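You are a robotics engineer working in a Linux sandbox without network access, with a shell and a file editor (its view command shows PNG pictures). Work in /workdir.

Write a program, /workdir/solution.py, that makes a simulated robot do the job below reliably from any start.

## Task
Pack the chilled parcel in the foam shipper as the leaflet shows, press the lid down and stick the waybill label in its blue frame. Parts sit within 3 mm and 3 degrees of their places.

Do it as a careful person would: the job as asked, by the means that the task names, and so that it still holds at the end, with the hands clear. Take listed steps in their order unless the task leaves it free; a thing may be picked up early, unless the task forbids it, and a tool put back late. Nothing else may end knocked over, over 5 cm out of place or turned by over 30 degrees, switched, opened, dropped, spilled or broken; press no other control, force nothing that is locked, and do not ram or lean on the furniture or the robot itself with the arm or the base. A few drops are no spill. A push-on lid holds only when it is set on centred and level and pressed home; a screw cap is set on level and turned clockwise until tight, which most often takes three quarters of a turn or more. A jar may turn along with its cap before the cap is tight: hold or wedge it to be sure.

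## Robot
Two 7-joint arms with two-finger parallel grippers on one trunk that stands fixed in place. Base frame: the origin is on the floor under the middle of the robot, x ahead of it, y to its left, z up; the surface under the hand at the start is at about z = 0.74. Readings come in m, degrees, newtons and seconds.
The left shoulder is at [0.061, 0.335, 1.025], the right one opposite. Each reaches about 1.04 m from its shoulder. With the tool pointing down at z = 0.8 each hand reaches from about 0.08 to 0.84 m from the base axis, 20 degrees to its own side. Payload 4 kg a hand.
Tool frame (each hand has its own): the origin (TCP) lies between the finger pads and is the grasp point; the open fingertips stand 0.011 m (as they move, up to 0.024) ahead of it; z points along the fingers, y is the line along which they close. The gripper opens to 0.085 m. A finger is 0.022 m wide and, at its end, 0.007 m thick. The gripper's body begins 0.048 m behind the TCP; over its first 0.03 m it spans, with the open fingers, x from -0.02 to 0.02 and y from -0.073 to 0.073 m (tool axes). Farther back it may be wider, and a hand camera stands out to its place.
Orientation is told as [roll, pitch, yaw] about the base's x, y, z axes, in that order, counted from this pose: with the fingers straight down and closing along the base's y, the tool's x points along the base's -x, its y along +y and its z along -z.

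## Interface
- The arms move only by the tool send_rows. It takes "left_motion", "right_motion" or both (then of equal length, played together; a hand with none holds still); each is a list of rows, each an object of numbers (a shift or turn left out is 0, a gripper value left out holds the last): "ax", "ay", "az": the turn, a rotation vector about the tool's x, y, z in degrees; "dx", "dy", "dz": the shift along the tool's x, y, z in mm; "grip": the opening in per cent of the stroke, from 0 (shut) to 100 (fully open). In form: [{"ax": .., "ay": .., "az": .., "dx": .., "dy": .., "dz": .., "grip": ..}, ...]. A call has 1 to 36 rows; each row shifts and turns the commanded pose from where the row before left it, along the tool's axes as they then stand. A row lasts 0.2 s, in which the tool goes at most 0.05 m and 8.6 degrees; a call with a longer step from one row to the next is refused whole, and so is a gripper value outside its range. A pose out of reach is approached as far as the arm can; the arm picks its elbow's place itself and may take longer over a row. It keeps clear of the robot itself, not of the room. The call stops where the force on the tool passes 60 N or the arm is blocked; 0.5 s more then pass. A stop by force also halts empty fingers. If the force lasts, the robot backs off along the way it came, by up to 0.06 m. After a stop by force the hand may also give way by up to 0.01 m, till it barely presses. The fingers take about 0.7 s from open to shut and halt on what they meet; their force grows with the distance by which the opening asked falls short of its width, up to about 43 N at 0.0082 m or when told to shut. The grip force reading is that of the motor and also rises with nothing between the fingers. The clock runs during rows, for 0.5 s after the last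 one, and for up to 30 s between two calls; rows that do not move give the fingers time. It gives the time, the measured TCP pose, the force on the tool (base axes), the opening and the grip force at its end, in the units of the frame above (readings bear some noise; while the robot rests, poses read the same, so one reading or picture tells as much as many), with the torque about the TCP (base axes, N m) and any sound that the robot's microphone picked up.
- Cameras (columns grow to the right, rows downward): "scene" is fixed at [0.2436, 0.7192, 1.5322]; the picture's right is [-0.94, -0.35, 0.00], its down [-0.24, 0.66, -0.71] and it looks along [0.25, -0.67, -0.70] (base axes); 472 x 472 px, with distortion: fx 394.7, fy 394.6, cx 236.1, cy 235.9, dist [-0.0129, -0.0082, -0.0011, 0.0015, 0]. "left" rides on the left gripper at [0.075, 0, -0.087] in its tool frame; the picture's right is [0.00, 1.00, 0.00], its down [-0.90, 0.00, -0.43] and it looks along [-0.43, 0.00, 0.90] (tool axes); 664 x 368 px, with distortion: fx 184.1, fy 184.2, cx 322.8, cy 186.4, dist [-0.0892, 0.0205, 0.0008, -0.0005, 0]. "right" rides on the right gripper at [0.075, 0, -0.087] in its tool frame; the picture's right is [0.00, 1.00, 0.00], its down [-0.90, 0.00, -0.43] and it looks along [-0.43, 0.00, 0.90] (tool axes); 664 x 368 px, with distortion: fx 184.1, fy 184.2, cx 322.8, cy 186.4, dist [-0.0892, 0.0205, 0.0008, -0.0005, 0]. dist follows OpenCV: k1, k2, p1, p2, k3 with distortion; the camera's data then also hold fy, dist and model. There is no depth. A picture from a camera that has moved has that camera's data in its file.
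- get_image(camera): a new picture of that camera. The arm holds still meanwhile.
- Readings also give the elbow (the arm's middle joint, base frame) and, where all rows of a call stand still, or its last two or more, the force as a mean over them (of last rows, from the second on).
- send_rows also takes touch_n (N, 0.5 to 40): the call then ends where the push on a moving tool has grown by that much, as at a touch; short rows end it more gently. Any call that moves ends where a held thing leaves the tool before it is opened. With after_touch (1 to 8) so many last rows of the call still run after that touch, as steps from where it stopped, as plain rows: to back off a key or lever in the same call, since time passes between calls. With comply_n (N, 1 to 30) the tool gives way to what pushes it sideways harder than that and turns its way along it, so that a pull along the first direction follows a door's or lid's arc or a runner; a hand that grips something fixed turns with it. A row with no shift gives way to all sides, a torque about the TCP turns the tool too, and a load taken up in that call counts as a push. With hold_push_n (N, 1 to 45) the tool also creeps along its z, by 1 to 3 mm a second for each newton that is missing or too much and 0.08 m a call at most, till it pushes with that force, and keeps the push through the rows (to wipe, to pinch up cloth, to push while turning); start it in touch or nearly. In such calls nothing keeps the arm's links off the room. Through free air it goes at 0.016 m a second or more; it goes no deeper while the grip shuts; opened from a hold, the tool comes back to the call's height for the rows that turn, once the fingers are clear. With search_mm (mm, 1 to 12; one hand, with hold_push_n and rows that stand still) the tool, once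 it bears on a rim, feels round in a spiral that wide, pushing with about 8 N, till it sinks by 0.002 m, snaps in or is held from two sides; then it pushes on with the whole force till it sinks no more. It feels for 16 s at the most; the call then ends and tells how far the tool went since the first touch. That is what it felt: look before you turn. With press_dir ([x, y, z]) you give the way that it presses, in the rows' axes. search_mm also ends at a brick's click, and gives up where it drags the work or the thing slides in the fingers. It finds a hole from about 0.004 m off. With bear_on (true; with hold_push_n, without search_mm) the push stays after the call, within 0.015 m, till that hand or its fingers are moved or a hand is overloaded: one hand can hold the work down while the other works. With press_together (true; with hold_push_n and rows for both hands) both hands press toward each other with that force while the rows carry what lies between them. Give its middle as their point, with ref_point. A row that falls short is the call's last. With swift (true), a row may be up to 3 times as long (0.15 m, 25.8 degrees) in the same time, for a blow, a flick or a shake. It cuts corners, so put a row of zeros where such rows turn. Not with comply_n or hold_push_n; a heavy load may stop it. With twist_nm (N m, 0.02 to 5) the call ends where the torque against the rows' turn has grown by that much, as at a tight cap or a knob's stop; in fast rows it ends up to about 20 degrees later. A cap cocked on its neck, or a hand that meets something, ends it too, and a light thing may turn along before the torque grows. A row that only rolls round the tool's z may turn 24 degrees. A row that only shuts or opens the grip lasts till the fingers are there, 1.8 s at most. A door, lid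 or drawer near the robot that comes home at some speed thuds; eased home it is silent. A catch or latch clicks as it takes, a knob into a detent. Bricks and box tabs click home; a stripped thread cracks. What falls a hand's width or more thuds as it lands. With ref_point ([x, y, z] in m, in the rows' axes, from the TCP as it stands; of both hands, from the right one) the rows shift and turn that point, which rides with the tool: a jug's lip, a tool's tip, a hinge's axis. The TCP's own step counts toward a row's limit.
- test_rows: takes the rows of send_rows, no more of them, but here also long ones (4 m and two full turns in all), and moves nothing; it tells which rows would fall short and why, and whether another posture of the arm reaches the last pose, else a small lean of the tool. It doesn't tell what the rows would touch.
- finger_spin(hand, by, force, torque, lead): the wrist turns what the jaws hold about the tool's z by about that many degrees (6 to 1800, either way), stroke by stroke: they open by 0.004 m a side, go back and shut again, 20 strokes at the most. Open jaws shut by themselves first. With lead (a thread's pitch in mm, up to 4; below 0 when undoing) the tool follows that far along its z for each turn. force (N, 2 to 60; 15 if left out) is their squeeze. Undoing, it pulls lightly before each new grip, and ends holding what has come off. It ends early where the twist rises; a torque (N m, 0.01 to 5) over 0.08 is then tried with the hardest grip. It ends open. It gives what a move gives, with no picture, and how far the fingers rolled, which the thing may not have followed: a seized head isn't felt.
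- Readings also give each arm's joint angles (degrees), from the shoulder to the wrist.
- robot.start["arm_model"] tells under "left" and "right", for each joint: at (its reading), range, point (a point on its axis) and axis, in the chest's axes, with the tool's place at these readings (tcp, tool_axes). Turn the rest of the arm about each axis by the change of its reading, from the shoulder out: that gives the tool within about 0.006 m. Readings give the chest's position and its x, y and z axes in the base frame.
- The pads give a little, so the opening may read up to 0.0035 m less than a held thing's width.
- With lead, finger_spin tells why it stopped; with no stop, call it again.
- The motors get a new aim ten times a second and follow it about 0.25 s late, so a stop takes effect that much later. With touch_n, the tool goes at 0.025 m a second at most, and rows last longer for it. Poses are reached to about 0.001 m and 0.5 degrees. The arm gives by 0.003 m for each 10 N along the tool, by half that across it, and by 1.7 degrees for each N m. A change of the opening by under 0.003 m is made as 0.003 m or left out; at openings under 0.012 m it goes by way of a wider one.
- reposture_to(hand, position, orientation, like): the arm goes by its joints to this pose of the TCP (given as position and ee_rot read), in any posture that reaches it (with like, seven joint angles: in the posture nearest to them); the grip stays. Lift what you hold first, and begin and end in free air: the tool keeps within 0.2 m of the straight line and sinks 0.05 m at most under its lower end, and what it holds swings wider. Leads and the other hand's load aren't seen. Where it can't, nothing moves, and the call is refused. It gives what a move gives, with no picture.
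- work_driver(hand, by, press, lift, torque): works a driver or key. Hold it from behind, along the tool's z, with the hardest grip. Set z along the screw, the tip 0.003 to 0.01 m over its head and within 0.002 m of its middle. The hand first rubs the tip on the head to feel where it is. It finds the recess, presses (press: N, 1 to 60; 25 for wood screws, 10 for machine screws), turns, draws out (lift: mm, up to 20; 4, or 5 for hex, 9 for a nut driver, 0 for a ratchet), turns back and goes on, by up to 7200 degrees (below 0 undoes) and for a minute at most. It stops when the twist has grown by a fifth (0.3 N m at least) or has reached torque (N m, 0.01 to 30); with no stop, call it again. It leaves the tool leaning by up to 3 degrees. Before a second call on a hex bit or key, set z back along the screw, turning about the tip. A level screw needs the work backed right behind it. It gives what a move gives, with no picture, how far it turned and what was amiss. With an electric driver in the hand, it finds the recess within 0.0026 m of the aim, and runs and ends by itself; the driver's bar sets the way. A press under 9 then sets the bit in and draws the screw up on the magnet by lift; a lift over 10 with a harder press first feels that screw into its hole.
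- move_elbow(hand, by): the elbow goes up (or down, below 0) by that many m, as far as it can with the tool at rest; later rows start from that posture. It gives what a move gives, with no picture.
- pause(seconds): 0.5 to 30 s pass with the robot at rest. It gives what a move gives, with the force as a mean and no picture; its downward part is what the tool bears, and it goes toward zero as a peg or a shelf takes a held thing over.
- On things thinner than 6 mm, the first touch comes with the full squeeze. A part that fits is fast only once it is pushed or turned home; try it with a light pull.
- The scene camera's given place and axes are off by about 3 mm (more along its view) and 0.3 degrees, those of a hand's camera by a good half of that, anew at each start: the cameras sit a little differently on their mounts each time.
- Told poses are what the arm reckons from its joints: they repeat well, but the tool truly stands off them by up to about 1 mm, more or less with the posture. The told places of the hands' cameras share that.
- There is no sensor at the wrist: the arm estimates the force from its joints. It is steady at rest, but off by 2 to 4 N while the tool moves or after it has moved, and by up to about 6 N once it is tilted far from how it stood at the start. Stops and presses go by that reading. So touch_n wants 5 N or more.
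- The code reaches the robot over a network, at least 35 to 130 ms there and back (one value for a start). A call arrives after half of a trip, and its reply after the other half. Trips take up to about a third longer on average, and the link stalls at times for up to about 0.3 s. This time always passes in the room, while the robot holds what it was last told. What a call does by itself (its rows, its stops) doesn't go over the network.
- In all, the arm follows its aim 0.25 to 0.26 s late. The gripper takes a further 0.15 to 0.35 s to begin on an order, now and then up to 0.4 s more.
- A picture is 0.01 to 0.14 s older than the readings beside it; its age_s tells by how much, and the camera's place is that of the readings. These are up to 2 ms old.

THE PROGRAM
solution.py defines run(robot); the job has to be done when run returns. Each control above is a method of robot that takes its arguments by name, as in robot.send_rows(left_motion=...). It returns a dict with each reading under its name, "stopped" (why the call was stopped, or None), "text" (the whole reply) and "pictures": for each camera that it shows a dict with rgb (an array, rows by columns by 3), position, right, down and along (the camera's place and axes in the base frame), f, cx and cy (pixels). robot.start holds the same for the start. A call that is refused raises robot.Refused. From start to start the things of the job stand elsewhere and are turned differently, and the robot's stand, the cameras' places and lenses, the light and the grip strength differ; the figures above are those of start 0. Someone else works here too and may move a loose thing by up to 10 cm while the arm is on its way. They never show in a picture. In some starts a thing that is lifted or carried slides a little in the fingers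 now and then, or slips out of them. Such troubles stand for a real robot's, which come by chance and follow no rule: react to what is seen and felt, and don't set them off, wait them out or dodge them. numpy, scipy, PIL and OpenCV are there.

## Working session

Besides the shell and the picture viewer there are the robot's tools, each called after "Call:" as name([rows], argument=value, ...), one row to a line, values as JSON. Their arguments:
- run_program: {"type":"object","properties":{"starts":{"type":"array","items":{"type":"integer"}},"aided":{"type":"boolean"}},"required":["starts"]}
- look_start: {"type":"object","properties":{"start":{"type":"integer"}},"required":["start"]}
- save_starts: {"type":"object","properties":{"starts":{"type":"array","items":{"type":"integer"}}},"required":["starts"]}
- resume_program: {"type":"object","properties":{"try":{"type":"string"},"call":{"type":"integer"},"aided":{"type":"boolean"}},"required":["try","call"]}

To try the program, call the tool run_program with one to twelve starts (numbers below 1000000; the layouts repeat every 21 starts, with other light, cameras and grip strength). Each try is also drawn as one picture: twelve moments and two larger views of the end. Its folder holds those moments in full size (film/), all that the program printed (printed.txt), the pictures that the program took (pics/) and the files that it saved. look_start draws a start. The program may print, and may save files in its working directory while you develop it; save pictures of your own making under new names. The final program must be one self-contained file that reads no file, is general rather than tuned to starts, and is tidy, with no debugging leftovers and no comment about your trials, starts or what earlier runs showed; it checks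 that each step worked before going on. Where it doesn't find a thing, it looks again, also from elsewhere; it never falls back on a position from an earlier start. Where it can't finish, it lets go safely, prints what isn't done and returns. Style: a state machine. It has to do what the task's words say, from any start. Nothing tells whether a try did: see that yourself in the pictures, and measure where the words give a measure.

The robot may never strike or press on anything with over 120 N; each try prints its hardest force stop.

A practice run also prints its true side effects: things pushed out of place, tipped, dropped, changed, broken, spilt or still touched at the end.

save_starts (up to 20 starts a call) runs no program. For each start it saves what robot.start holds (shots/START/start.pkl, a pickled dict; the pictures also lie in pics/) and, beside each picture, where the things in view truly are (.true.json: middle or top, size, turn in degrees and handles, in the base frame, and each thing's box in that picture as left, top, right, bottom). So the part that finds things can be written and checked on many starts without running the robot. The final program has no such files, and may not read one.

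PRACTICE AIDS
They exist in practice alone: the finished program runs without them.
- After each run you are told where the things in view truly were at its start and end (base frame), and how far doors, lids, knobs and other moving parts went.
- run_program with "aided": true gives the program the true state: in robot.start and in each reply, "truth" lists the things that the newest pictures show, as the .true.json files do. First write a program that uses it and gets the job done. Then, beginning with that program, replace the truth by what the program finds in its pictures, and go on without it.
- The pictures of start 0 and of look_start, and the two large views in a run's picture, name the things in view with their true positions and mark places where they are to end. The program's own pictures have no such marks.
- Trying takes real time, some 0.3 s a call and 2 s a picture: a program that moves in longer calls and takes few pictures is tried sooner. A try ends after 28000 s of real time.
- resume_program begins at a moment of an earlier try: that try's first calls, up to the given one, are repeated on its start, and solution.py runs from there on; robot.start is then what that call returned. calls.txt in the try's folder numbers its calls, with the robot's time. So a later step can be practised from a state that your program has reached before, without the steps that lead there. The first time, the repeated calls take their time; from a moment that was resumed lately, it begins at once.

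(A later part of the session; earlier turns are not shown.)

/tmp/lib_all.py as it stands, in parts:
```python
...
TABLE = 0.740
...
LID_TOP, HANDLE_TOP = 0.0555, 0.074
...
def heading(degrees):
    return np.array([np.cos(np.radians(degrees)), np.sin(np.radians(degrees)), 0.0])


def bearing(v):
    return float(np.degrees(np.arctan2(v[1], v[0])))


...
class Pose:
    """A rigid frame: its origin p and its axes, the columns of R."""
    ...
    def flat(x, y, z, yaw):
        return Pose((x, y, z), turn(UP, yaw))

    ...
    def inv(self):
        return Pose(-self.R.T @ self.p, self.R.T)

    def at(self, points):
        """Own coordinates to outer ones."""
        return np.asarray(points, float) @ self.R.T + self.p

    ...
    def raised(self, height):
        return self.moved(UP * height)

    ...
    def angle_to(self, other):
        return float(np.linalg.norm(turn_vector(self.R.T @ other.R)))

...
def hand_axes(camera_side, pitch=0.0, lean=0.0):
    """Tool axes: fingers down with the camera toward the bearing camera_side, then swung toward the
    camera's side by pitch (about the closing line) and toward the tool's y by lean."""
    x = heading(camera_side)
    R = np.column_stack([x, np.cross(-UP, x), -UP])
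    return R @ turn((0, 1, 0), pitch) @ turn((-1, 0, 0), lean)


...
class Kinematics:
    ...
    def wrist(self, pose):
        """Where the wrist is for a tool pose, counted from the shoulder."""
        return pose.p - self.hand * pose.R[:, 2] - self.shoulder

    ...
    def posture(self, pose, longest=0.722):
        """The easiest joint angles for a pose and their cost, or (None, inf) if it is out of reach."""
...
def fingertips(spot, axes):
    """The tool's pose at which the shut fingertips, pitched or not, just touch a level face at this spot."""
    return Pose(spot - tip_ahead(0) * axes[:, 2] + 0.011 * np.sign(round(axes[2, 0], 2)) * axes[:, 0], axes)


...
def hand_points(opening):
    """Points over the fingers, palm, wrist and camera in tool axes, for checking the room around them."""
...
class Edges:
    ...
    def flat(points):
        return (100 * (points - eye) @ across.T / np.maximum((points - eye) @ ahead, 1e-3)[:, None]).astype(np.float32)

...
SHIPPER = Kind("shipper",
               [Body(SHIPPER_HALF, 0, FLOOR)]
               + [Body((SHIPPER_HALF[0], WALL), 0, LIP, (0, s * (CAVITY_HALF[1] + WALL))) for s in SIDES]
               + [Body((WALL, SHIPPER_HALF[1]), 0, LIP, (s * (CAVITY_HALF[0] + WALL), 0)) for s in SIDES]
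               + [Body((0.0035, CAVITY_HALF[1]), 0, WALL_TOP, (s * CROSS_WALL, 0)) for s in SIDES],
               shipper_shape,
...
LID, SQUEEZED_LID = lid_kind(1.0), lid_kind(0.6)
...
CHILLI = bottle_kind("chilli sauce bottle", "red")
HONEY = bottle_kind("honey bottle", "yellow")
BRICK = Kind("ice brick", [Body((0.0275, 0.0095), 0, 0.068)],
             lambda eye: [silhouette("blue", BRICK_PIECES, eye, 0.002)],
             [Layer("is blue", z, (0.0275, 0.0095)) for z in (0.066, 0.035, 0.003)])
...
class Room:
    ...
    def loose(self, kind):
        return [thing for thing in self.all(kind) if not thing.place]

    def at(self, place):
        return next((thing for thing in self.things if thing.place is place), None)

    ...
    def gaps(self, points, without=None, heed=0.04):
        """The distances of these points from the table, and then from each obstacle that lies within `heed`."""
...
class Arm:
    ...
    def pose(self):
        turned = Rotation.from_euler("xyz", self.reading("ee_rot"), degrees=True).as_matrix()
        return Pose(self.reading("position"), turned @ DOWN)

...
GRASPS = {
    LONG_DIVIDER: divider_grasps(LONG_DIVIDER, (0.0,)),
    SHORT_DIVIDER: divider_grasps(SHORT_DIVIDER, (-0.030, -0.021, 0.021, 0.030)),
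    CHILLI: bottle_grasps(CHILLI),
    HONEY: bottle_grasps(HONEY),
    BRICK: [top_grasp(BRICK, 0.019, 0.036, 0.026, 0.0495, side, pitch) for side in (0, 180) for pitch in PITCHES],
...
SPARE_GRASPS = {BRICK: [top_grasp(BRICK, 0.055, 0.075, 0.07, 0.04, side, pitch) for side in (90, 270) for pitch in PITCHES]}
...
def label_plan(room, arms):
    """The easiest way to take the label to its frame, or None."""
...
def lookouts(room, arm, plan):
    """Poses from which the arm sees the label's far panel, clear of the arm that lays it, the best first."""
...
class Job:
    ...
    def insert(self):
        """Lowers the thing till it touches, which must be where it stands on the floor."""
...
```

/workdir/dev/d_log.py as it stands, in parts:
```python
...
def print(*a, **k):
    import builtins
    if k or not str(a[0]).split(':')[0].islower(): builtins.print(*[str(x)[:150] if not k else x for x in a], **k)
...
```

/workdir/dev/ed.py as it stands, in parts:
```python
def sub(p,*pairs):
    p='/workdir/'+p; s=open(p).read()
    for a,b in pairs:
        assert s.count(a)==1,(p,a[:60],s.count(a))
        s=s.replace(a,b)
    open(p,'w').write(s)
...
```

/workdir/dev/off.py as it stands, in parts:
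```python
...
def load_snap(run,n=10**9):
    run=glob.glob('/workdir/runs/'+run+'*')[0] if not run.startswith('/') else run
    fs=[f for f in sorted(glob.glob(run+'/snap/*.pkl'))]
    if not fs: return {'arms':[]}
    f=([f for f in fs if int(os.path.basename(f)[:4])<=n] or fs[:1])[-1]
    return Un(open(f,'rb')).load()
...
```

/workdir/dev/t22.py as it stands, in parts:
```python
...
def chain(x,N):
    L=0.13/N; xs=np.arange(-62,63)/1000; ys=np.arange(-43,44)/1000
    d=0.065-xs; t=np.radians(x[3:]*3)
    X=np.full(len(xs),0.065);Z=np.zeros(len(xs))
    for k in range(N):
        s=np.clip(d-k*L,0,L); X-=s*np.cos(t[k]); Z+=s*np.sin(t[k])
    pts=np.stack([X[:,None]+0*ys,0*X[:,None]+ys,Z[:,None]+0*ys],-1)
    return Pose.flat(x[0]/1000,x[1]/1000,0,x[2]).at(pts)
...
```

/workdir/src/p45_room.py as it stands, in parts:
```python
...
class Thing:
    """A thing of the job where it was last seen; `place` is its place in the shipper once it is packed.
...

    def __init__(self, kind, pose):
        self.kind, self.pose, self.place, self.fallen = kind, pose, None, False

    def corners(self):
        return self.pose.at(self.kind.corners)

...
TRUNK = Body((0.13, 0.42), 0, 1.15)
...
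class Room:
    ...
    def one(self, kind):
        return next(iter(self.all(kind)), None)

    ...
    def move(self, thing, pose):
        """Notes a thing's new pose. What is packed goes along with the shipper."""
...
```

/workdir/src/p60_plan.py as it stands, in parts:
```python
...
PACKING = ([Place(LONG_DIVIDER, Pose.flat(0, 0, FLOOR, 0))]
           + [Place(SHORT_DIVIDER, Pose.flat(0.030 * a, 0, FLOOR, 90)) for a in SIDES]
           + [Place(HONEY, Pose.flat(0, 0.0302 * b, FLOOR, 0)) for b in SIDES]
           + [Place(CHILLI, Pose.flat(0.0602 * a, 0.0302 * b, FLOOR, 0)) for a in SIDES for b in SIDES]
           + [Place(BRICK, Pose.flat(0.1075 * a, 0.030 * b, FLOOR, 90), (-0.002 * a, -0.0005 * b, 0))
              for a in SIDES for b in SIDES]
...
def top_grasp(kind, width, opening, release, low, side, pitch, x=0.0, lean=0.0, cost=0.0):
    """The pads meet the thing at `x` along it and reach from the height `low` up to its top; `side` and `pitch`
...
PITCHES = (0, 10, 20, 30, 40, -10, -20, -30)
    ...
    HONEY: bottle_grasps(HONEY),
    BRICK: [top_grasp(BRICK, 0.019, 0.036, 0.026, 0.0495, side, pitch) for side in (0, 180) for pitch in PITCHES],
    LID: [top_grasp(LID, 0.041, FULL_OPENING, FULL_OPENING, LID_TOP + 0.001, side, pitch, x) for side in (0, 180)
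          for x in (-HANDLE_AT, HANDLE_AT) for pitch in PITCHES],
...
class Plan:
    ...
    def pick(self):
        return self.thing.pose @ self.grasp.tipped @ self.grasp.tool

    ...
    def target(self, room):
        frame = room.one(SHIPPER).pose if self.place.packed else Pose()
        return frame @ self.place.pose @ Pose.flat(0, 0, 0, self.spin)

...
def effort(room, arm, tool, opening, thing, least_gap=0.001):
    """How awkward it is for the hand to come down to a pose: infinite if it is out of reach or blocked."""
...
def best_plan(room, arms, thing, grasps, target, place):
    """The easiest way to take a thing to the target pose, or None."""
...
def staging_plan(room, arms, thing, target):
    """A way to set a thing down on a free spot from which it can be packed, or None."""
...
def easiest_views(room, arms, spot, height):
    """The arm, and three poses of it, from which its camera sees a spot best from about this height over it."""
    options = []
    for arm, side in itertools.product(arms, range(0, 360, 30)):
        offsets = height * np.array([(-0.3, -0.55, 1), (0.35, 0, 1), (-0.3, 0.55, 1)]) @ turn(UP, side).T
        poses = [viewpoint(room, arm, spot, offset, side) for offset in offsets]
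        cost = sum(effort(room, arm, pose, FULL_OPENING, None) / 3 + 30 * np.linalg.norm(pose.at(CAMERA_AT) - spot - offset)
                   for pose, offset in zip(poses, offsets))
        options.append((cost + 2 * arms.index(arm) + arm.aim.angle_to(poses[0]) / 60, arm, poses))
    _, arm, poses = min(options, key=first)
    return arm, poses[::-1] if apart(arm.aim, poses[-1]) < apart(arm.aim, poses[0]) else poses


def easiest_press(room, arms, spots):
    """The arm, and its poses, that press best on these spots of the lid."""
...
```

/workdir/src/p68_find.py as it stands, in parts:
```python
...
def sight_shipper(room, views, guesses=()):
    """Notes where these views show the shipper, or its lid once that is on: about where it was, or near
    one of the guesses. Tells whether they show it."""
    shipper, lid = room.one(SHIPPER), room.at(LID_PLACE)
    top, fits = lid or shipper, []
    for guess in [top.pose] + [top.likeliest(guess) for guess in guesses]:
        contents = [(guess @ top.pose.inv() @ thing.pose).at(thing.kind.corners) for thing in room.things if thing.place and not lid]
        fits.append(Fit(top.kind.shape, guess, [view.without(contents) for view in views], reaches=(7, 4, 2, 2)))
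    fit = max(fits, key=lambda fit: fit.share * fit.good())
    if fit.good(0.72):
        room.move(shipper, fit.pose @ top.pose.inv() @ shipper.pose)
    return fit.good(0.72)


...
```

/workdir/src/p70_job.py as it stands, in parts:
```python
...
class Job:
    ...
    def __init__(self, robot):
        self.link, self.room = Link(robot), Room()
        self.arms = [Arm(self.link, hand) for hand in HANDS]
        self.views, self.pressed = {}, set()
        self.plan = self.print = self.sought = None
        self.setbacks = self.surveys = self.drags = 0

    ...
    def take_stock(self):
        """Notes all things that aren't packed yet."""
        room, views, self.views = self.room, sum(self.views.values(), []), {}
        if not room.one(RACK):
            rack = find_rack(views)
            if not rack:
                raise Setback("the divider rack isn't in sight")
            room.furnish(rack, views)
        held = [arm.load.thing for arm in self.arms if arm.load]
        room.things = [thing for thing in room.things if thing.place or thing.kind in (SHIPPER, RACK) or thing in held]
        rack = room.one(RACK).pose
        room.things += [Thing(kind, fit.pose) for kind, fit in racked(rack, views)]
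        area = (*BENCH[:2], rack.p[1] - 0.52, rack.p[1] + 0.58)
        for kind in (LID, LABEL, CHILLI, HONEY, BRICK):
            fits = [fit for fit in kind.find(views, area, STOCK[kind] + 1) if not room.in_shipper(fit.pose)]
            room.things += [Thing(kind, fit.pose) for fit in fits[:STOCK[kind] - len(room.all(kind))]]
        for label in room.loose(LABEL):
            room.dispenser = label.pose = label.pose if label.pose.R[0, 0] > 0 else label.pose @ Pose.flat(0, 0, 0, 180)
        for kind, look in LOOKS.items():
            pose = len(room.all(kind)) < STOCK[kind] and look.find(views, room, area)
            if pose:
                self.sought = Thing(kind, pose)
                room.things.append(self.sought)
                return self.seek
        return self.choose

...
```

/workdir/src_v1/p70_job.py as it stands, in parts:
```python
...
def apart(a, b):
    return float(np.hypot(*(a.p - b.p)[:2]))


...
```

```bash
cd /workdir/dev; cat > /tmp/a.py <<'E'
import sys; sys.path.insert(0,'/workdir/dev')
from off import *
S=load_snap('069_start55',260); room=S['room']; arms=S['arms']
for t in room.things: print(t.kind.name, t.pose.p.round(3), round(t.pose.yaw), bool(t.place))
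print(room.dispenser.p, [(p.p.round(3), round(p.yaw)) for p,b in room.furniture])
th=room.loose(BRICK)[0]
for arm in arms:
  for g in GRASPS[BRICK]+SPARE_GRASPS[BRICK]:
    tool=th.pose@g.tool
    c=arm.kinematics.posture(tool,0.727)[1]; d=np.linalg.norm(arm.kinematics.wrist(tool))
    if arm.hand=='left': print(arm.hand, g.width, round(bearing(tool.R[:,0])), round(np.degrees(np.arcsin(g.tool.R[2,0]))), 'wrist %.3f'%d, 'cost %.1f'%c, 'up %.1f'%arm.kinematics.posture(tool.raised(0.04),0.733)[1], 'gap',(1000*room.gaps(tool.at(hand_points(g.opening)),th)).round(1))
E
python3 /tmp/a.py; cat t5.py; cat ../src/p69_fallen.py
```

```text
shipper [ 0.579 -0.067  0.74 ] 85 False
divider rack [ 0.736 -0.069  0.74 ] 90 False
long divider [ 0.579 -0.067  0.755] 85 True
short divider [ 0.581 -0.037  0.755] -5 True
short divider [ 0.576 -0.096  0.755] -5 True
lid [0.572 0.196 0.74 ] 1 False
waybill label [ 0.722 -0.391  0.816] -1 False
chilli sauce bottle [ 0.604 -0.129  0.755] 25 True
chilli sauce bottle [ 0.614 -0.009  0.755] 55 True
chilli sauce bottle [ 0.543 -0.124  0.755] -5 True
chilli sauce bottle [ 0.554 -0.004  0.755] -5 True
honey bottle [ 0.549 -0.064  0.755] -5 True
honey bottle [ 0.609 -0.069  0.755] -35 True
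ice brick [0.618 0.038 0.755] -5 True
ice brick [ 0.599 -0.176  0.755] -5 True
ice brick [ 0.539 -0.171  0.755] -5 True
ice brick [0.869 0.249 0.74 ] 10 False
[ 0.7222 -0.3905  0.8155] [(array([0., 0., 0.]), 0), (array([ 0.8  , -0.014,  0.74 ]), 90), (array([ 0.796, -0.824,  0.74 ]), 90), (array([ 0.736, -0.069,  0.74 ]), 90)]
left 0.019 10 0 wrist 0.820 cost inf up inf gap [50.8 40.  -9.1 10. ]
left 0.019 10 10 wrist 0.765 cost inf up inf gap [50.8 40.  -6.5 32.1]
left 0.019 10 20 wrist 0.712 cost 1.1 up 1.6 gap [ 50.7  40.   -3.2 106.2 113.1]
left 0.019 10 30 wrist 0.660 cost 0.0 up 0.0 gap [50.6 40.   0.6 85.6 93.6]
left 0.019 10 40 wrist 0.614 cost 0.1 up 0.1 gap [50.5 40.  -0.6 65.1 76.5]
left 0.019 10 -10 wrist 0.873 cost inf up inf gap [ 50.8  40.  -10.3  -9.1]
left 0.019 10 -20 wrist 0.925 cost inf up inf gap [ 50.7  40.   -8.  -42.3]
left 0.019 10 -30 wrist 0.974 cost inf up inf gap [ 50.6  40.   -8.8 -91.4]
left 0.019 -170 0 wrist 0.820 cost inf up inf gap [50.8 40.  -9.1]
left 0.019 -170 10 wrist 0.873 cost inf up inf gap [ 50.8  40.  -10.3  11.4]
left 0.019 -170 20 wrist 0.925 cost inf up inf gap [ 50.7  40.   -8.  -42.3]
left 0.019 -170 30 wrist 0.974 cost inf up inf gap [ 50.6  40.   -8.8 -91.4]
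left 0.019 -170 40 wrist 1.018 cost inf up inf gap [ 50.5  40.   -6.5 -99.5]
left 0.019 -170 -10 wrist 0.765 cost inf up inf gap [50.8 40.  -6.5 95.4]
left 0.019 -170 -20 wrist 0.712 cost 2.6 up 3.1 gap [50.7 40.  -3.2 74.  79. ]
left 0.019 -170 -30 wrist 0.660 cost 1.0 up 1.1 gap [50.6 40.   0.6 53.1 52.5]
left 0.055 100 0 wrist 0.818 cost inf up inf gap [45.5 40.  -8.2]
left 0.055 100 10 wrist 0.834 cost inf up inf gap [ 45.4  40.  -22.1]
left 0.055 100 20 wrist 0.851 cost inf up inf gap [ 45.2  40.  -30.9  39.4]
left 0.055 100 30 wrist 0.870 cost inf up inf gap [ 44.8  40.  -40.6  37.1 179.8 179.1]
left 0.055 100 40 wrist 0.890 cost inf up inf gap [ 44.2  40.  -48.9  32.4 165.  165.1]
left 0.055 100 -10 wrist 0.805 cost inf up inf gap [45.4 40.   9.2]
left 0.055 100 -20 wrist 0.795 cost inf up inf gap [45.2 40.  28.1]
left 0.055 100 -30 wrist 0.788 cost inf up inf gap [44.8 40.  28.8]
left 0.055 -80 0 wrist 0.818 cost inf up inf gap [ 45.5  40.  -21.7]
left 0.055 -80 10 wrist 0.805 cost inf up inf gap [ 45.4  40.  -11.2]
left 0.055 -80 20 wrist 0.795 cost inf up inf gap [45.2 40.  -2. ]
left 0.055 -80 30 wrist 0.788 cost inf up inf gap [44.8 40.  15.9]
left 0.055 -80 40 wrist 0.785 cost inf up inf gap [ 44.2  40.   30.1 140.5]
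left 0.055 -80 -10 wrist 0.834 cost inf up inf gap [ 45.4  40.  -31.4]
left 0.055 -80 -20 wrist 0.851 cost inf up inf gap [ 45.2  40.  -41.8  39.4]
left 0.055 -80 -30 wrist 0.870 cost inf up inf gap [ 44.8  40.  -47.6  37.1 157.7 156. ]
from off import *
class FakeRobot:
    Refused=Exception
    def __init__(s,n): s.start=pickle.load(open(f'/workdir/shots/{n}/start.pkl','rb'))
def true_room(s):
    room=Room(); tr=start_truth(s)
    for t in tr:
        k=dict(KINDS,**{'long divider':LONG_DIVIDER,'short divider':SHORT_DIVIDER}).get(t['name'])
        if k:
            p=tpose(t)
            if k is LABEL:
                if p.R[0,0]<0: p=p@Pose.flat(0,0,0,180)
                room.dispenser=p
            if not k.period: p=Pose(p.p)
            room.things.append(Thing(k,p))
        if k is LONG_DIVIDER: room.things.append(Thing(RACK,Pose.flat(p.p[0]-0.026,p.p[1],TABLE,90)))
    return room
if __name__=='__main__':
  for s in range(20):
    link=Link(FakeRobot(s)); arms=[Arm(link,h) for h in HANDS]; room=true_room(s); sh=room.one(SHIPPER); o=[]; t0=time.time()
    for place in PACKING:
        cands=sorted([t for t in room.all(place.kind) if not t.place],key=lambda t:np.linalg.norm(t.pose.p-sh.pose.p))
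        if not cands: o.append('?'); continue
        for t in cands:
            plan=best_plan(room,arms,t,GRASPS[t.kind],sh.pose@place.pose,place)
            if plan: break
        if plan:
            g=plan.grasp; pitch=np.degrees(np.arcsin(g.tool.R[2,0]))
            o.append('%s%s%d%s:%.0f'%(place.kind.name[0],plan.arm.hand[0].upper(),round(pitch),'/%d'%round(g.tipped.tilt) if g.tipped.tilt>1 else '',plan.cost))
            arms.sort(key=lambda a:a is not plan.arm)
        else: t=cands[0]; o.append(place.kind.name[0]+'XXX')
        t.pose=sh.pose@place.pose; t.place=place
    print(s,'%.1fs'%(time.time()-t0),' '.join(o))


# ---------------------------------------------------------------- finding what has fallen

def skin(pieces, count=600):
    """Points spread evenly over convex pieces, and their outward normals, as long as the area that each stands for."""
    hulls = [spatial.ConvexHull(piece) for piece in pieces]
    a, b, c = np.vstack([hull.points[hull.simplices] for hull in hulls]).transpose(1, 0, 2)
    areas = np.r_[0, np.cumsum(np.linalg.norm(np.cross(b - a, c - a), axis=1) / 2)]
    share, face = np.modf(np.interp(np.arange(0.5, count) / count * areas[-1], areas, np.arange(len(areas))))
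    face, mix = face.astype(int), (np.arange(count) * 0.618034 % 1)[:, None]
    points = a[face] + np.sqrt(share)[:, None] * ((b - a)[face] * mix + (c - a)[face] * (1 - mix))
    return points, np.vstack([hull.equations[:, :3] for hull in hulls])[face] * areas[-1] / count


class Look:
    """How a kind of part looks however it lies: its convex pieces, the mask of its colour, and the marks
    on it, which are dark in the picture plane `plane` and tell its top from its bottom."""

    # The search's rounds: how many poses go on, their steps in metres, the pictures' blur, every which point counts.
    ROUNDS = ((400, 0.012, 3, 7), (120, 0.006, 2, 5), (40, 0.003, 1, 3), (12, 0.0012, 0.5, 1), (4, 0.0005, 0.5, 1))

    def __init__(self, kind, pieces, mask, plane, marks):
        self.kind, self.mask, self.plane, self.middle = kind, mask, plane, UP * kind.height / 2
        self.marks = np.array(marks) - self.middle
        points, normals = skin(pieces)
        coloured = spatial.distance.cdist(points, marks).min(1) > (0.004 if kind.period else 0.012)
        self.points, self.normals = points[coloured] - self.middle, normals[coloured]
        self.levers = np.sqrt(self.points.var(0).sum() - self.points.var(0))

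    def evidence(self, view, bare, known):
        """For each pixel: 1 if it shows the colour and no known thing explains that, -1 if the part can't be there,
        and about 0 where it may be hidden."""
        alike = [t.corners() for t in known if t.kind in LOOKS and LOOKS[t.kind].mask == self.mask]
        mask = view.plane(self.mask)
        return view.without(alike).clear * (mask - (1 - mask) * (0.25 + 0.75 * bare.clear))

    def overlaps(self, sights, centres, turns, every):
        """For each view and pose: the evidence summed over the part's picture, and that picture's area."""
        points = centres[:, None] + self.points[::every] @ turns.transpose(0, 2, 1)
        normals = self.normals[::every] @ turns.transpose(0, 2, 1)
        sunk, sums = (np.minimum(points[..., 2].min(1) - TABLE, 0) / 0.01) ** 2, []
        for view, evidence in sights:
            rays = view.camera.p - points
            weights = np.maximum((rays * normals).sum(-1), 0) / np.linalg.norm(rays, axis=-1) ** 3
            sums.append(((weights * (view.sample(evidence, view.project(points)) - sunk[:, None])).sum(1), weights.sum(1)))
        return np.array(sums).transpose(1, 0, 2)

    def find(self, views, room, area, sought=None):
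        """The pose of such a part in the area, or None. The things in the room are known, but for the sought one."""
        known = [thing for thing in room.things if thing is not sought]
        cover = [t.pose.at(body.corners) for t in known if t.kind is not RACK for body in t.kind.bodies
                 if body.corners[:, 2].max() > FLOOR]
        bare = [view.without(cover) for view in views]
        rng, maps = np.random.default_rng(0), [self.evidence(*pair, known) for pair in zip(views, bare)]
        grid = np.mgrid[area[0]:area[1]:0.008, area[2]:area[3]:0.008, TABLE:TABLE + 0.11:10j].reshape(3, -1).T
        votes = np.array([view.sample(cv2.GaussianBlur(np.maximum(image, 0), (0, 0), 4), view.project(grid.reshape(-1, 10, 3)))
                          for view, image in zip(views, maps)])
        votes = (votes.sum(0) - votes.max(0)).ravel() ** 3 + 1e-12
        centres, turns = grid[rng.choice(len(grid), 1500, p=votes / votes.sum())], Rotation.random(1500, rng).as_matrix()
        for keep, step, blur, every in self.ROUNDS:
            sights = [(view, cv2.GaussianBlur(image, (0, 0), blur)) for view, image in zip(views, maps)]
            best = self.overlaps(sights, centres, turns, every)[0].sum(0)
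            order = np.argsort(-best)[:keep]
            centres, turns, best = centres[order], turns[order], best[order]
            for _ in range(60):
                steps = step * rng.normal(size=(keep, 6)) * (rng.random((keep, 6)) < 0.5)
                tried = (np.clip(centres + steps[:, :3], grid[0], grid[-1] + 0.02 * UP),
                         turns @ Rotation.from_rotvec(steps[:, 3:] / self.levers).as_matrix())
                score = self.overlaps(sights, *tried, every)[0].sum(0)
                better = score > best
                centres[better], turns[better], best[better] = tried[0][better], tried[1][better], score[better]
        k = np.argmax(best)
        found = Pose(centres[k], turns[k])
        shown = np.sort(np.divide(*self.overlaps(sights, centres, turns, 1)[..., k]))
        if shown[-2] < 0.12 or room.gaps(found.at(self.points), sought).min() > 0.012:
            return None
        ways = [found @ Pose(R=turn((1, 0, 0), flip)) for flip in (0, 180)[:2 if self.kind.period else 1]]
        return self.at_rest(min(ways, key=lambda way: self.marks_brightness(way, bare) - 20 * way.R[2, 2]) @ Pose(-self.middle))

    def marks_brightness(self, middle, views):
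        """How bright the spots are at which the marks would be, above all in the views where nothing can hide them."""
        samples = []
        for view in views:
            uv = view.project(middle.at(self.marks[self.marks[:, 1] * middle.local(view.camera.p)[1] >= 0]))
            samples.append((view.sample(view.plane(self.plane), uv), view.sample(view.clear, uv) + 0.02))
        values, weights = np.hstack(samples)
        return np.average(values, weights=weights)

    def at_rest(self, pose):
        """The pose, laid flat on the table if it nearly is. A bottle is turned so that its y is level."""
        R, middle = pose.R, pose.at(self.middle)
        if not self.kind.period:
            R = R @ turn(UP, bearing(R[2]))
        up = np.round(R[2])
        flat = Pose(R=R @ Rotation.align_vectors([unit(R[2])], [unit(up)])[0].as_matrix())
        heights = flat.at(self.kind.corners - self.middle)[:, 2]
        if np.linalg.norm(R[2] - up) < 0.15 and middle[2] + heights.min() < TABLE + 0.005:
            R, middle[2] = flat.R, TABLE - heights.min()
        return Pose(middle, R) @ Pose(-self.middle)


def card_look(kind, slots, bottom):
    return Look(kind, [kind.corners], "is card", "brown", [(x, 0, bottom + z) for x in slots for z in np.arange(0.002, 0.02, 0.002)])


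WHOLE_BOTTLE = [BOTTLE_PIECES[0], np.vstack([BOTTLE_PIECES[1], circle(0.026, 0)])]
LOOKS = {
    CHILLI: Look(CHILLI, WHOLE_BOTTLE, "is red", "red", circle(0.026, 0.022)),
    HONEY: Look(HONEY, WHOLE_BOTTLE, "is yellow", "yellow", circle(0.026, 0.022)),
    BRICK: Look(BRICK, BRICK_PIECES, "is ice", "blue",
                np.mgrid[-0.012:0.012:7j, -0.0095:0.0095:2j, 0.044:0.056:5j].reshape(3, -1).T),
    LONG_DIVIDER: card_look(LONG_DIVIDER, (-0.030, 0.030), 0.022),
    SHORT_DIVIDER: card_look(SHORT_DIVIDER, (0.0,), 0.0),
}


# ---------------------------------------------------------------- taking up what has fallen

def card_holds(stations):
    xs = sorted({side * x for x in stations for side in SIDES})
    return [((0, 1, 0), 0.003, [(x, 0, 0.026) for x in xs]), ((0, 0, 1), 0.044, [(x, 0, 0.022) for x in xs])]


# The lines across which a part can be pinched, each with its width there and the spots to pinch.
BOTTLE_HOLDS = [(heading(side), 0.052, [(0, 0, 0.015), (0, 0, 0.028)]) for side in range(0, 180, 30)]
HOLDS = {
    CHILLI: BOTTLE_HOLDS,
    HONEY: BOTTLE_HOLDS,
    BRICK: [((1, 0, 0), 0.055, [(0, 0, 0.012), (0, 0, 0.022)]),
            ((0, 1, 0), 0.019, [(x, 0, 0.014) for x in (-0.014, 0, 0.014)])],
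    LONG_DIVIDER: card_holds((0, 0.05, 0.066, 0.078)),
    SHORT_DIVIDER: card_holds((0.015, 0.032, 0.047)),
}


def pinches(thing):
    """Grasps of a fallen part. The fingers come from as straight above as the line across it allows, pitched about
    that line and leaning from it, and reach past it by their bite."""
    down = -thing.pose.R[2]
    for across, width, spots in HOLDS[thing.kind]:
        leans = (0, 14, -14, 26, -26) if thing.kind in DIVIDERS else (0,)
        for y, spot, lean, pitch, bite in itertools.product(np.outer(SIDES, across), spots, leans, (0, 20, -20, 40, -40),
                                                            (0.012, 0.006, 0.002)):
            if abs(down @ y) > 0.92:
                break
            z = unit(down - (down @ y) * y)
            axes = np.column_stack([np.cross(y, z), y, z])
            reach = bite + width / 2 * abs(np.sin(np.radians(lean))) - 0.011 * abs(np.sin(np.radians(pitch)))
            tool = Pose(spot, axes) @ Pose(reach * UP, turn((0, 1, 0), pitch)) @ Pose(-tip_ahead(width) * UP)
            askew = Pose(spot, turn(axes[:, 0], lean)) @ Pose(-np.array(spot))
            tool, tipped = (tool, askew) if width < 0.01 else (askew @ tool, Pose())
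            cost = 300 * (0.012 - bite) + (pitch / 20) ** 2 + (lean / 10) ** 2 + 30 * np.linalg.norm(spot[0])
            yield Grasp(tool, width, width + 0.017, width + 0.011, 0.04, cost, tipped)


def hands_apart(held, taken):
    """The least gap between a hand that has a part in one grasp and a hand that comes to take it in another."""
    holder = held.tool.at(np.vstack([hand_points(held.release) - back * UP for back in (0, 0.01)]))
    taker = taken.tool.at(np.vstack([hand_points(taken.opening) - back * UP for back in (0, 0.01, 0.03)]))
    return spatial.distance.cdist(holder, taker).min()


def meeting(room, giving, taking):
    """The part's pose in which one plan's hand best passes it to the other's, and the effort of both."""
    plans, thing = (giving, taking), giving.thing
    square = Rotation.align_vectors([(0.2, -0.7 * plan.arm.kinematics.outward, -0.7) for plan in plans],
                                    [plan.grasp.tool.R[:, 2] for plan in plans])[0]
    options = []
    for x, *angles in itertools.product((0.46, 0.56), (0, 25, -25), (0, -25, -50, 25), (0, 30, -30)):
        pose = Pose((x, 0, 0.96), (Rotation.from_euler("xyz", angles, degrees=True) * square).as_matrix())
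        pose = pose @ Pose(-UP * thing.kind.height / 2)
        options.append((sum(effort(room, plan.arm, pose @ plan.grasp.tool, plan.grasp.opening, thing) for plan in plans), pose))
    for cost, pose in sorted(options, key=first)[:6]:
        body = giving.arm.body(pose @ giving.grasp.tool, giving.release)
        if np.isfinite(cost + taking.arm.crowding((pose @ taking.grasp.tool) @ Pose(-0.09 * UP), taking.grasp.opening, [body])):
            return cost, pose
    return np.inf, None


def rescue_plan(room, arms, thing, target, place):
    """The easiest way to pack a fallen part: in the grasp that takes it up, or else with the other hand. Or None."""
    grasps = [grasp for grasp in pinches(thing)
              if room.gaps((thing.pose @ grasp.tipped @ grasp.tool).at(hand_points(grasp.width)), thing, 0.001).min() > -0.0025]
    direct = best_plan(room, arms, thing, GRASPS[thing.kind] + grasps, target, place)
    if direct or len(arms) < 2:
        return direct
    picks = [Plan(arm, thing, grasp, None, 0, grasp.cost + pick_effort(room, arm, thing, grasp)) for arm in arms for grasp in grasps]
    puts = [plan for arm in arms for grasp in GRASPS[thing.kind] if not grasp.tipped.tilt
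            for plan in [best_put(room, arm, thing, grasp, target, place)] if np.isfinite(plan.cost)]
    pairs = sorted(((pick.cost + put.cost, pick, put) for pick in picks for put in puts
                    if np.isfinite(pick.cost) and pick.arm is not put.arm), key=first)
    options = []
    for cost, pick, put in itertools.islice((pair for pair in pairs if hands_apart(pair[1].grasp, pair[2].grasp) > 0.015), 24):
        extra, pose = meeting(room, pick, put)
        options.append((cost + extra, pick, put, pose))
    cost, pick, put, pose = min(options, key=first, default=(np.inf, None, None, None))
    if not np.isfinite(cost):
        return None
    pick.place, pick.sequel = Place(thing.kind, pose, packed=False), put
    return pick


def free_shifts(room, thing):
    """The level shifts by which a fallen part can be slid, each with a cost that is low where it then lies free."""
    look, middle = LOOKS[thing.kind], thing.middle()
    points = thing.pose.at(look.points[::3] + look.middle)
    least = min(room.gaps(points, thing).min(), 0) - 0.002
    ends = (middle + np.outer(SIDES, thing.pose.R[:, 0]) * max(thing.kind.size - 0.03, 0)) * [1, 1, 0] + (TABLE + 0.01) * UP
    for side in range(0, 360, 15):
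        for shift in np.outer(np.arange(0.01, 0.17, 0.01), heading(thing.pose.yaw + side)):
            if room.gaps(points + shift, thing).min() < least:
                break
            free = max(room.gaps(end[None] + shift, thing, 0.07)[1:].min() for end in ends)
            yield 30 * np.linalg.norm(shift) - 400 * free + 200 * max(abs(middle[0] + shift[0] - 0.52) - 0.18, 0), shift


def drag_plan(room, arms, thing):
    """How to slide a fallen part to where it lies freer: the arm, its pose with the fingertips on the part or on the
    table behind a divider's end, and the level shift. Or None."""
    look, middle, kind = LOOKS[thing.kind], thing.middle(), thing.kind
    tops = thing.pose.at(look.points + look.middle)[unit(look.normals) @ thing.pose.R[2] > 0.7]
    tops = sorted(((150 * np.hypot(*(top - middle)[:2]), top, 0 * UP) for top in tops), key=first)
    behind = [(4, thing.pose.at((-side * (kind.size + 0.016), 0, z)) * [1, 1, 0] + TABLE * UP, side * thing.pose.R[:, 0])
              for side in SIDES for z in (0.005, 0.022, 0.039) if kind in DIVIDERS]
    shifts, options = sorted(free_shifts(room, thing), key=first), []
    for (cost, spot, way), arm in itertools.product(tops[::len(tops) // 8 + 1] + behind, arms):
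        pads = [fingertips(spot, hand_axes(thing.pose.yaw + side, pitch)) for side in range(0, 360, 30) for pitch in (0, 25, 45)]
        pads = sorted(((effort(room, arm, pad, 0.0, thing, -0.001) + 20 * pad.R[2, 2], pad) for pad in pads), key=first)[:4]
        ways = [(more, shift + 0.01 * way) for more, shift in shifts if unit(shift) @ way >= 0.98 * way.any()][:12]
        options += [(cost + pad_cost + more + max(effort(room, arm, pad.moved(t * shift), 0.0, thing, -0.001) for t in (0.5, 1)),
                     arm, pad, shift) for pad_cost, pad in pads if np.isfinite(pad_cost) for more, shift in ways]
    best = min(options, key=first, default=(np.inf,))
    return best[1:] if np.isfinite(best[0]) else None
```

```bash
cd /workdir/dev; python3 - <<'E'
from ed import *
sub('/workdir/src/p68_find.py',("        room.move(shipper, fit.pose @ top.pose.inv() @ shipper.pose)\n","        room.move(shipper, Pose.flat(*fit.pose.p[:2], TABLE, fit.pose.yaw))\n"))
sub('/workdir/src/p70_job.py',("""                self.sought = Thing(kind, pose)
""","""                self.sought = Thing(kind, pose, fallen=True)
"""))
sub('/workdir/src/p45_room.py',("""    def __init__(self, kind, pose):
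        self.kind, self.pose, self.place, self.fallen = kind, pose, None, False""","""    def __init__(self, kind, pose, fallen=False):
        self.kind, self.pose, self.place, self.fallen = kind, pose, None, fallen"""))
sub('/workdir/src/p60_plan.py',("""    BRICK: [top_grasp(BRICK, 0.019, 0.036, 0.026, 0.0495, side, pitch) for side in (0, 180) for pitch in PITCHES],
""","""    BRICK: [top_grasp(BRICK, 0.019, opening, 0.026, 0.0495, side, pitch, x, cost=cost) for side in (0, 180) for pitch in PITCHES
            for opening, x, cost in ((0.036, 0, 0), (0.031, -0.015, 6), (0.031, 0.015, 6))],
"""),
("""    for arm, side in itertools.product(arms, range(0, 360, 30)):
        pads = [fingertips(spot, hand_axes(room.one(LID).pose.yaw + side)) for spot in spots]
        cost = np.mean([effort(room, arm, pad.raised(0.02), 0.0, None) for pad in pads])
        cost += arms.index(arm) + arm.aim.angle_to(pads[0]) / 90 + (side % 90 > 0)
        if cost < least:
            best, least = (arm, pads), cost
""","""    for pitch, arm, side in itertools.product((0, 10, 20, 32), arms, range(0, 360, 30)):
        pads = [fingertips(spot, hand_axes(room.one(LID).pose.yaw + side, pitch)) for spot in spots]
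        cost = pitch / 2 + arms.index(arm) + arm.aim.angle_to(pads[0]) / 90 + (side % 90 > 0)
        if cost < least:
            cost += np.mean([effort(room, arm, pad.raised(0.02), 0.0, None) for pad in pads])
        if cost < least:
            best, least = (arm, pads), cost
"""))
E
ls -d /workdir/runs/* | sed 's/.*runs.//' | tr '\n' ' ' | tail -c 2500; for r in /workdir/runs/0[456]*; do ls $r/snap 2>/dev/null | head -1 | sed "s|^|$(basename $r) |"; done | grep " 00[345]._choose" | tr '\n' ';'
```

```text
002_start2 003_start2 004_start2 005_start3 006_start19 007_start0 007_start1 007_start12 007_start13 007_start14 007_start5 007_start6 007_start8 008_start0 008_start3 009_start0 009_start12 009_start19 009_start3 009_start5 009_start8 010_start3 011_start3 012_start3 013_start3 014_start3 015_start3 016_start3 017_start3 018_start3 019_start3 020_start3 021_start3 022_start3 023_start3 024_start3 025_start21 025_start22 025_start27 025_start29 025_start30 025_start31 025_start32 025_start33 025_start35 025_start37 025_start39 025_start40 026_start3 027_start27 028_start3 029_start3 030_start27 031_start3 032_start27 033_start27 034_start27 035_start27 036_start27 037_start27 038_start27 039_start27 040_start27 041_start21 041_start22 041_start24 041_start29 041_start30 041_start31 041_start32 041_start33 041_start35 041_start37 041_start39 041_start40 042_start33 043_start22 043_start33 044_start33 045_start42 045_start43 045_start44 045_start45 045_start46 045_start47 045_start48 045_start49 045_start50 045_start51 045_start52 045_start53 046_start53 047_start53 048_start53 049_start43 050_start51 051_start43 052_start43 053_start43 054_start53 055_start51 056_start53 057_start51 058_start43 059_start53 060_start42 061_start0 061_start1 061_start10 061_start11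 061_start12 061_start13 061_start2 061_start4 061_start6 061_start7 061_start8 061_start9 062_start52 063_start42 064_start46 065_start9 066_start9 067_start2 068_start2 069_start54 069_start55 069_start56 069_start57 069_start58 069_start59 069_start60 069_start61 069_start63 069_start64 069_start65 069_start66 041_start21 0040_choose.pkl;041_start22 0040_choose.pkl;041_start24 0040_choose.pkl;041_start29 0040_choose.pkl;041_start30 0040_choose.pkl;041_start31 0040_choose.pkl;041_start32 0040_choose.pkl;041_start33 0040_choose.pkl;041_start35 0040_choose.pkl;041_start37 0040_choose.pkl;041_start39 0040_choose.pkl;041_start40 0040_choose.pkl;043_start22 0040_choose.pkl;043_start33 0040_choose.pkl;045_start42 0041_choose.pkl;045_start43 0040_choose.pkl;045_start44 0040_choose.pkl;045_start45 0040_choose.pkl;045_start46 0040_choose.pkl;045_start47 0040_choose.pkl;045_start48 0040_choose.pkl;045_start49 0040_choose.pkl;045_start50 0040_choose.pkl;045_start51 0040_choose.pkl;045_start52 0040_choose.pkl;045_start53 0040_choose.pkl;069_start54 0040_choose.pkl;069_start55 0040_choose.pkl;069_start56 0040_choose.pkl;069_start57 0040_choose.pkl;069_start58 0041_choose.pkl;069_start59 0040_choose.pkl;069_start60 0040_choose.pkl;069_start61 0040_choose.pkl;069_start63 0041_choose.pkl;069_start64 0040_choose.pkl;069_start65 0040_choose.pkl;069_start66 0040_choose.pkl;Traceback (most recent call last):
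  File "<stdin>", line 2, in <module>
  File "/workdir/dev/ed.py", line 2, in sub
    p='/workdir/'+p; s=open(p).read()
                       ~~~~^^^
FileNotFoundError: [Errno 2] No such file or directory: '/workdir//workdir/src/p68_find.py'
```

```bash
cd /workdir/dev; python3 - <<'E'
from ed import *
sub('src/p68_find.py',("        room.move(shipper, fit.pose @ top.pose.inv() @ shipper.pose)\n","        room.move(shipper, Pose.flat(*fit.pose.p[:2], TABLE, fit.pose.yaw))\n"))
sub('src/p70_job.py',("""                self.sought = Thing(kind, pose)
""","""                self.sought = Thing(kind, pose, fallen=True)
"""))
sub('src/p45_room.py',("""    def __init__(self, kind, pose):
        self.kind, self.pose, self.place, self.fallen = kind, pose, None, False""","""    def __init__(self, kind, pose, fallen=False):
        self.kind, self.pose, self.place, self.fallen = kind, pose, None, fallen"""))
sub('src/p60_plan.py',("""    BRICK: [top_grasp(BRICK, 0.019, 0.036, 0.026, 0.0495, side, pitch) for side in (0, 180) for pitch in PITCHES],
""","""    BRICK: [top_grasp(BRICK, 0.019, opening, 0.026, 0.0495, side, pitch, x, cost=cost) for side in (0, 180) for pitch in PITCHES
            for opening, x, cost in ((0.036, 0, 0), (0.031, -0.015, 6), (0.031, 0.015, 6))],
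"""),
("""    for arm, side in itertools.product(arms, range(0, 360, 30)):
        pads = [fingertips(spot, hand_axes(room.one(LID).pose.yaw + side)) for spot in spots]
        cost = np.mean([effort(room, arm, pad.raised(0.02), 0.0, None) for pad in pads])
        cost += arms.index(arm) + arm.aim.angle_to(pads[0]) / 90 + (side % 90 > 0)
        if cost < least:
            best, least = (arm, pads), cost
""","""    for pitch, arm, side in itertools.product((0, 10, 20, 32), arms, range(0, 360, 30)):
        pads = [fingertips(spot, hand_axes(room.one(LID).pose.yaw + side, pitch)) for spot in spots]
        cost = pitch / 2 + arms.index(arm) + arm.aim.angle_to(pads[0]) / 90 + (side % 90 > 0)
        if cost < least:
            cost += np.mean([effort(room, arm, pad.raised(0.02), 0.0, None) for pad in pads])
        if cost < least:
            best, least = (arm, pads), cost
"""))
E
cat > t35.py <<'E'
# planner over all layouts, with a loose thing moved at random
from off import *
RUNS=['045_start%d'%n for n in range(42,54)]+['069_start%d'%n for n in range(54,62)]
def load(l):
    S=load_snap(RUNS[l],41); room,arms=S['room'],S['arms']
    for t in room.things: t.__dict__.setdefault('fallen',False)
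    room.furniture[0]=(Pose(),[TRUNK])
    link=type('L',(),{})()
    for a in arms: a.load=None; a.link=link
    link.readings=dict(pickle.load(open(f'/workdir/shots/{l}/start.pkl','rb')))
    return room,arms
def disturb(room,rng,kinds):
    th=rng.choice([t for t in room.things if t.kind in kinds])
    for _ in range(200):
        pose=Pose.flat(*(th.pose.p+rng.uniform(0.04,0.1)*heading(rng.uniform(0,360))),th.pose.yaw+rng.uniform(-20,20)*bool(th.kind.period))
        pts=np.vstack([np.linspace(a,b,6) for a,b in itertools.combinations(th.kind.corners[::max(1,len(th.kind.corners)//16)],2)])
        if room.gaps(pose.at(pts),th)[1:].min()>0.012 and pose.p[0]>0.3:
            th.pose=pose; break
    return th
def play(room,arms):
    o=[]; sh=room.one(SHIPPER); bad=[]
    for place in PACKING:
      for attempt in range(3):
        loose=sorted(room.loose(place.kind),key=lambda t:apart(t.pose,sh.pose)); target=sh.pose@place.pose
        if not loose: o.append('?'); break
        plan=next(filter(None,itertools.chain((best_plan(room,arms,t,GRASPS[t.kind],target,place) for t in loose),(staging_plan(room,arms,t,target) for t in loose))),None)
        if not plan:
            t=loose[0]; o.append(place.kind.name[0]+'XXX'); bad.append((t.kind.name,t.pose.p[:2].round(3).tolist(),round(t.pose.yaw))); t.pose=target; t.place=place; break
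        g=plan.grasp; t=plan.thing
        o.append('%s%s%d%s%s'%(place.kind.name[0],plan.arm.hand[0].upper(),round(np.degrees(np.arcsin(g.tool.R[2,0]))),'x' if t.kind is BRICK and g.opening==0.031 else '','' if plan.place.packed else '>'))
        arms.sort(key=lambda a:a is not plan.arm); t.pose=plan.target(room)
        if plan.place.packed: t.place=place; break
    arm,pads=easiest_press(room,arms,room.one(LID).pose.at([(x,0,LID_TOP) for x in (0,.06,-.06)]))
    o.append('P%d'%round(np.degrees(np.arcsin(pads[0].R[2,0]))) if arm else 'PXXX')
    lp=label_plan(room,arms)
    if not lp: o.append('LXXX')
    else:
        w=[a for a in arms if a is not lp.arm][0]; lp.arm.aim=lp.pick().raised(0.19)
        o.append('L%s%d/%d w%d'%(lp.arm.hand[0],lp.swing,lp.slope,len(lookouts(room,w,lp))))
    arm,pads=easiest_press(room,arms,room.one(LID).pose.at([(x,y,LID_TOP) for x in (0.026,0.052,0,-0.026,-0.052) for y in (0,.034,-.034)]))
    o.append('P%d'%round(np.degrees(np.arcsin(pads[0].R[2,0]))) if arm else 'PXXX')
    return o,bad
if __name__=='__main__':
    mode=sys.argv[1]; rng=np.random.default_rng(int(sys.argv[2]))
    for l in (map(int,sys.argv[3].split(',')) if len(sys.argv)>3 else range(20)):
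        room,arms=load(l); t0=time.time(); m=''
        if mode!='none':
            th=disturb(room,rng,{'ship':(SHIPPER,),'lid':(LID,),'brick':(BRICK,),'bottle':(HONEY,CHILLI)}[mode]); m='%s %d'%(th.pose.p[:2].round(3),th.pose.yaw)
        o,bad=play(room,arms)
        print(l,m,'%.0fs'%(time.time()-t0),' '.join(o),bad or '',flush=True)
E
(python3 t35.py none 0 > /tmp/o1 2>&1 &  python3 t35.py ship 0 > /tmp/o2 2>&1; wait); cat /tmp/o1 /tmp/o2
```

```text
0  3s lR12 sR0 sR0 hR0 hR0 cR0 cR0 cR0 cR0 iL30 iL10 iL0 iL30> iL0 lL0 P0 Lr0/44 w54 P0 
1  3s lL12 sL0 sL0 hR0 hR0 cR0 cR0 cR0 cR12 iR0 iL0 iL0 iL30 lL0 P0 Lr0/50 w27 P0 
2  3s lL12 sL0 sL0 hR12 hR0 cR0 cR0 cR0 cR0 iR0 iL0 iL30 iL-10 lL0 P0 Lr0/44 w55 P0 
3  3s lL12 sL0 sL0 hR0 hR0 cR0 cR0 cR0 cR0 iL0 iL10 iL0 iL30 lL0 P0 Lr0/44 w27 P0 
4  3s lL12 sL0 sL0 hR0 hR0 cR0 cR0 cR0 cR12 iL0 iL0 iL0 iL0 lL0 P0 Lr0/44 w53 P0 
5  3s lR12 sR0 sR0 hR0 hR0 cR0 cR0 cR0 cR0 iL10 iL0 iL0 iL10 lL0 P0 Lr0/44 w53 P0 
6  2s lR12 sR0 sR0 hR0 hR24 cR0 cR0 cR0 cR0 iR10 iL30 iL10 iL30 lL0 P0 Lr0/44 w54 P0 
7  3s lR12 sR0 sR0 hR0 hR0 cR0 cR0 cR0 cR0 iR10 iL30 iL10 iL0 lL0 P0 Lr0/44 w56 P0 
8  3s lR0 sR0 sR0 hR0 hR0 cR0 cR0 cR0 cR0 iR0 iL0 iL0 iL0 lL0 P0 Lr0/50 w11 P0 
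9  3s lR12 sR0 sR0 hR0 hR0 cR0 cR0 cR0 cR0 iL0 iL0 iL0 iL40 lL0 P0 Lr0/56 w13 P0 
10  3s lR12 sR0 sR0 hR0 hR0 cR0 cR0 cR0 cR0 iR0 iL0 iL0 iL40> iL0 lL0 P0 Lr0/56 w20 P0 
11  4s lR12 sR0 sR0 hR0 hR0 cR0 cR0 cR0 cR0 iR10 iL10 iL0 iL0 lL0 P0 Lr0/44 w56 P0 
12  3s lL12 sR12 sR12 hR0 hR0 cR0 cR0 cR0 cR0 iL0 iL0 iL10 iL0 lL10 P0 Lr0/44 w19 P0 
13  3s lR12 sR0 sR0 hR-15 hR0 cR0 cR0 cR0 cR0 iL20 iL10 iL10 iL30x lL0 P0 Lr0/44 w52 P0 
14  3s lR12 sR0 sR0 hR0 hR0 cR0 cR0 cR0 cR24 iR10 iL10 iL10 iL0 lL0 P0 Lr0/44 w53 P0 
15  4s lL12 sL12 sL0 hR0 hR0 cR0 cR12 cR12 cR0 iL10 iL0 iL0 iL0 lL0 P0 Lr0/44 w54 P0 
16  3s lR12 sR0 sR0 hR0 hR0 cR0 cR0 cR0 cR0 iR0 iL20 iL0 iL0 lL0 P0 Lr0/44 w53 P0 
17  3s lL12 sL0 sL0 hR0 hR0 cR0 cR0 cR0 cR12 iR0 iL0 iL20 iL0 lL0 P0 Lr0/44 w53 P0 
18  3s lR12 sR0 sR0 hR0 hR0 cR0 cR0 cR0 cR12 iL0 iL0 iL10 iL0 lL0 P0 Lr0/44 w32 P0 
19  4s lR24 sR12 sR12 hR0 hR0 cR0 cR12 cR12 cR0 iR10 iL10 iL0 iL0 lL0 P0 Lr0/44 w53 P10 
0 [ 0.564 -0.158] 97 3s lR12 sR0 sR0 hR0 hR0 cR0 cR0 cR0 cR0 iL40 iL40 iL0 iL30> iL0 lL0 P0 Lr36/44 w0 P0 
1 [ 0.488 -0.027] 14 3s lL12 sL0 sL0 hR0 hR0 cR0 cR0 cR0 cR12 iR0 iL0 iL0 iL30 lL0 P0 Lr0/44 w32 P0 
2 [0.56  0.027] 93 3s lL12 sL0 sL0 hR12 hR0 cR0 cR0 cR0 cR0 iR0 iL0 iL30 iL-10 lL0 P0 Lr0/44 w55 P0 
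3 [0.424 0.035] 18 3s lL12 sL0 sL0 hR0 hR0 cR0 cR0 cR0 cR0 iL0 iL10 iL0 iL30 lL0 P0 Lr0/50 w34 P0 
4 [0.503 0.008] 96 3s lL12 sL0 sL0 hR0 hR0 cR0 cR0 cR0 cR12 iL0 iL0 iL0 iL0 lL0 P0 Lr0/44 w55 P0 
5 [ 0.564 -0.077] 90 3s lR12 sR0 sR0 hR0 hR0 cR0 cR0 cR0 cR0 iL20 iL10 iL0 iL10 lL0 P0 Lr0/44 w56 P0 
6 [ 0.591 -0.183] 84 2s lR12 sR0 sR0 hR0 hR24 cR0 cR0 cR0 cR0 iR10 iL30 iL10 iL30 lL10 P0 Lr0/44 w52 P0 
7 [ 0.578 -0.137] 92 3s lR12 sR0 sR0 hR0 hR0 cR0 cR0 cR0 cR0 iL30 iR10 iL10 iL0 lL0 P0 Lr0/44 w55 P0 
8 [ 0.312 -0.192] 37 3s lR0 sR0 sR0 hR0 hR0 cR-15 cR-15 cR0 cR0 iR-30 iL0 iL0 iL0 lL0 P0 Lr0/44 w0 P0 
9 [ 0.359 -0.017] 17 3s lR12 sR0 sR0 hR0 hR0 cR0 cR0 cR0 cR0 iL0 iL0 iL0 iL40 lL0 P0 Lr0/56 w2 P0 
10 [ 0.386 -0.046] -7 3s lR12 sR0 sR0 hR0 hR0 cR0 cR0 cR0 cR0 iR0 iL0 iL0 iL40> iL0 lL0 P0 Lr0/44 w18 P0 
11 [ 0.541 -0.069] 80 3s lR12 sR0 sR0 hR0 hR0 cR0 cR0 cR0 cR0 iR10 iL0 iL0 iL0 lL0 P0 Lr0/44 w52 P0 
12 [0.425 0.068] 163 3s lL12 sL0 sL0 hR0 hR0 cR0 cR0 cR0 cR0 iL0 iL0 iL-10 iL0 lL10 P0 Lr0/50 w24 P0 
13 [ 0.527 -0.083] 100 3s lR12 sR0 sR0 hR-15 hR0 cR0 cR0 cR0 cR0 iL20 iL10 iL10 iL30x lL0 P0 Lr0/44 w59 P0 
14 [ 0.466 -0.022] 94 3s lR12 sR0 sR0 hR0 hR0 cR0 cR0 cR0 cR24 iL0 iL0 iL0 iL10 lL0 P0 Lr0/44 w53 P0 
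15 [0.548 0.001] 88 3s lL12 sL0 sL0 hR0 hR0 cR0 cR0 cR0 cR0 iL0 iL0 iL0 iL0 lL0 P0 Lr0/44 w53 P0 
16 [ 0.551 -0.213] 102 3s lR12 sR0 sR0 hR0 hR0 cR0 cR0 cR0 cR0 iR0 iR20 iL0 iL0 lL0 P0 Lr0/44 w55 P0 
17 [0.52  0.034] 85 3s lL12 sL0 sL0 hR0 hR0 cR0 cR0 cR0 cR12 iR0 iL0 iL0 iL20 lL0 P0 Lr0/44 w52 P0 
18 [0.485 0.006] -7 3s lR12 sR0 sR0 hR0 hR0 cR0 cR0 cR0 cR12 iL0 iL0 iL10 iL0 lL0 P0 Lr0/44 w22 P0 
19 [ 0.566 -0.026] 80 3s lR24 sR0 sR12 hR0 hR0 cR0 cR0 cR12 cR0 iR0 iL0 iL0 iL10 lL0 P0 Lr0/44 w51 P0 
```

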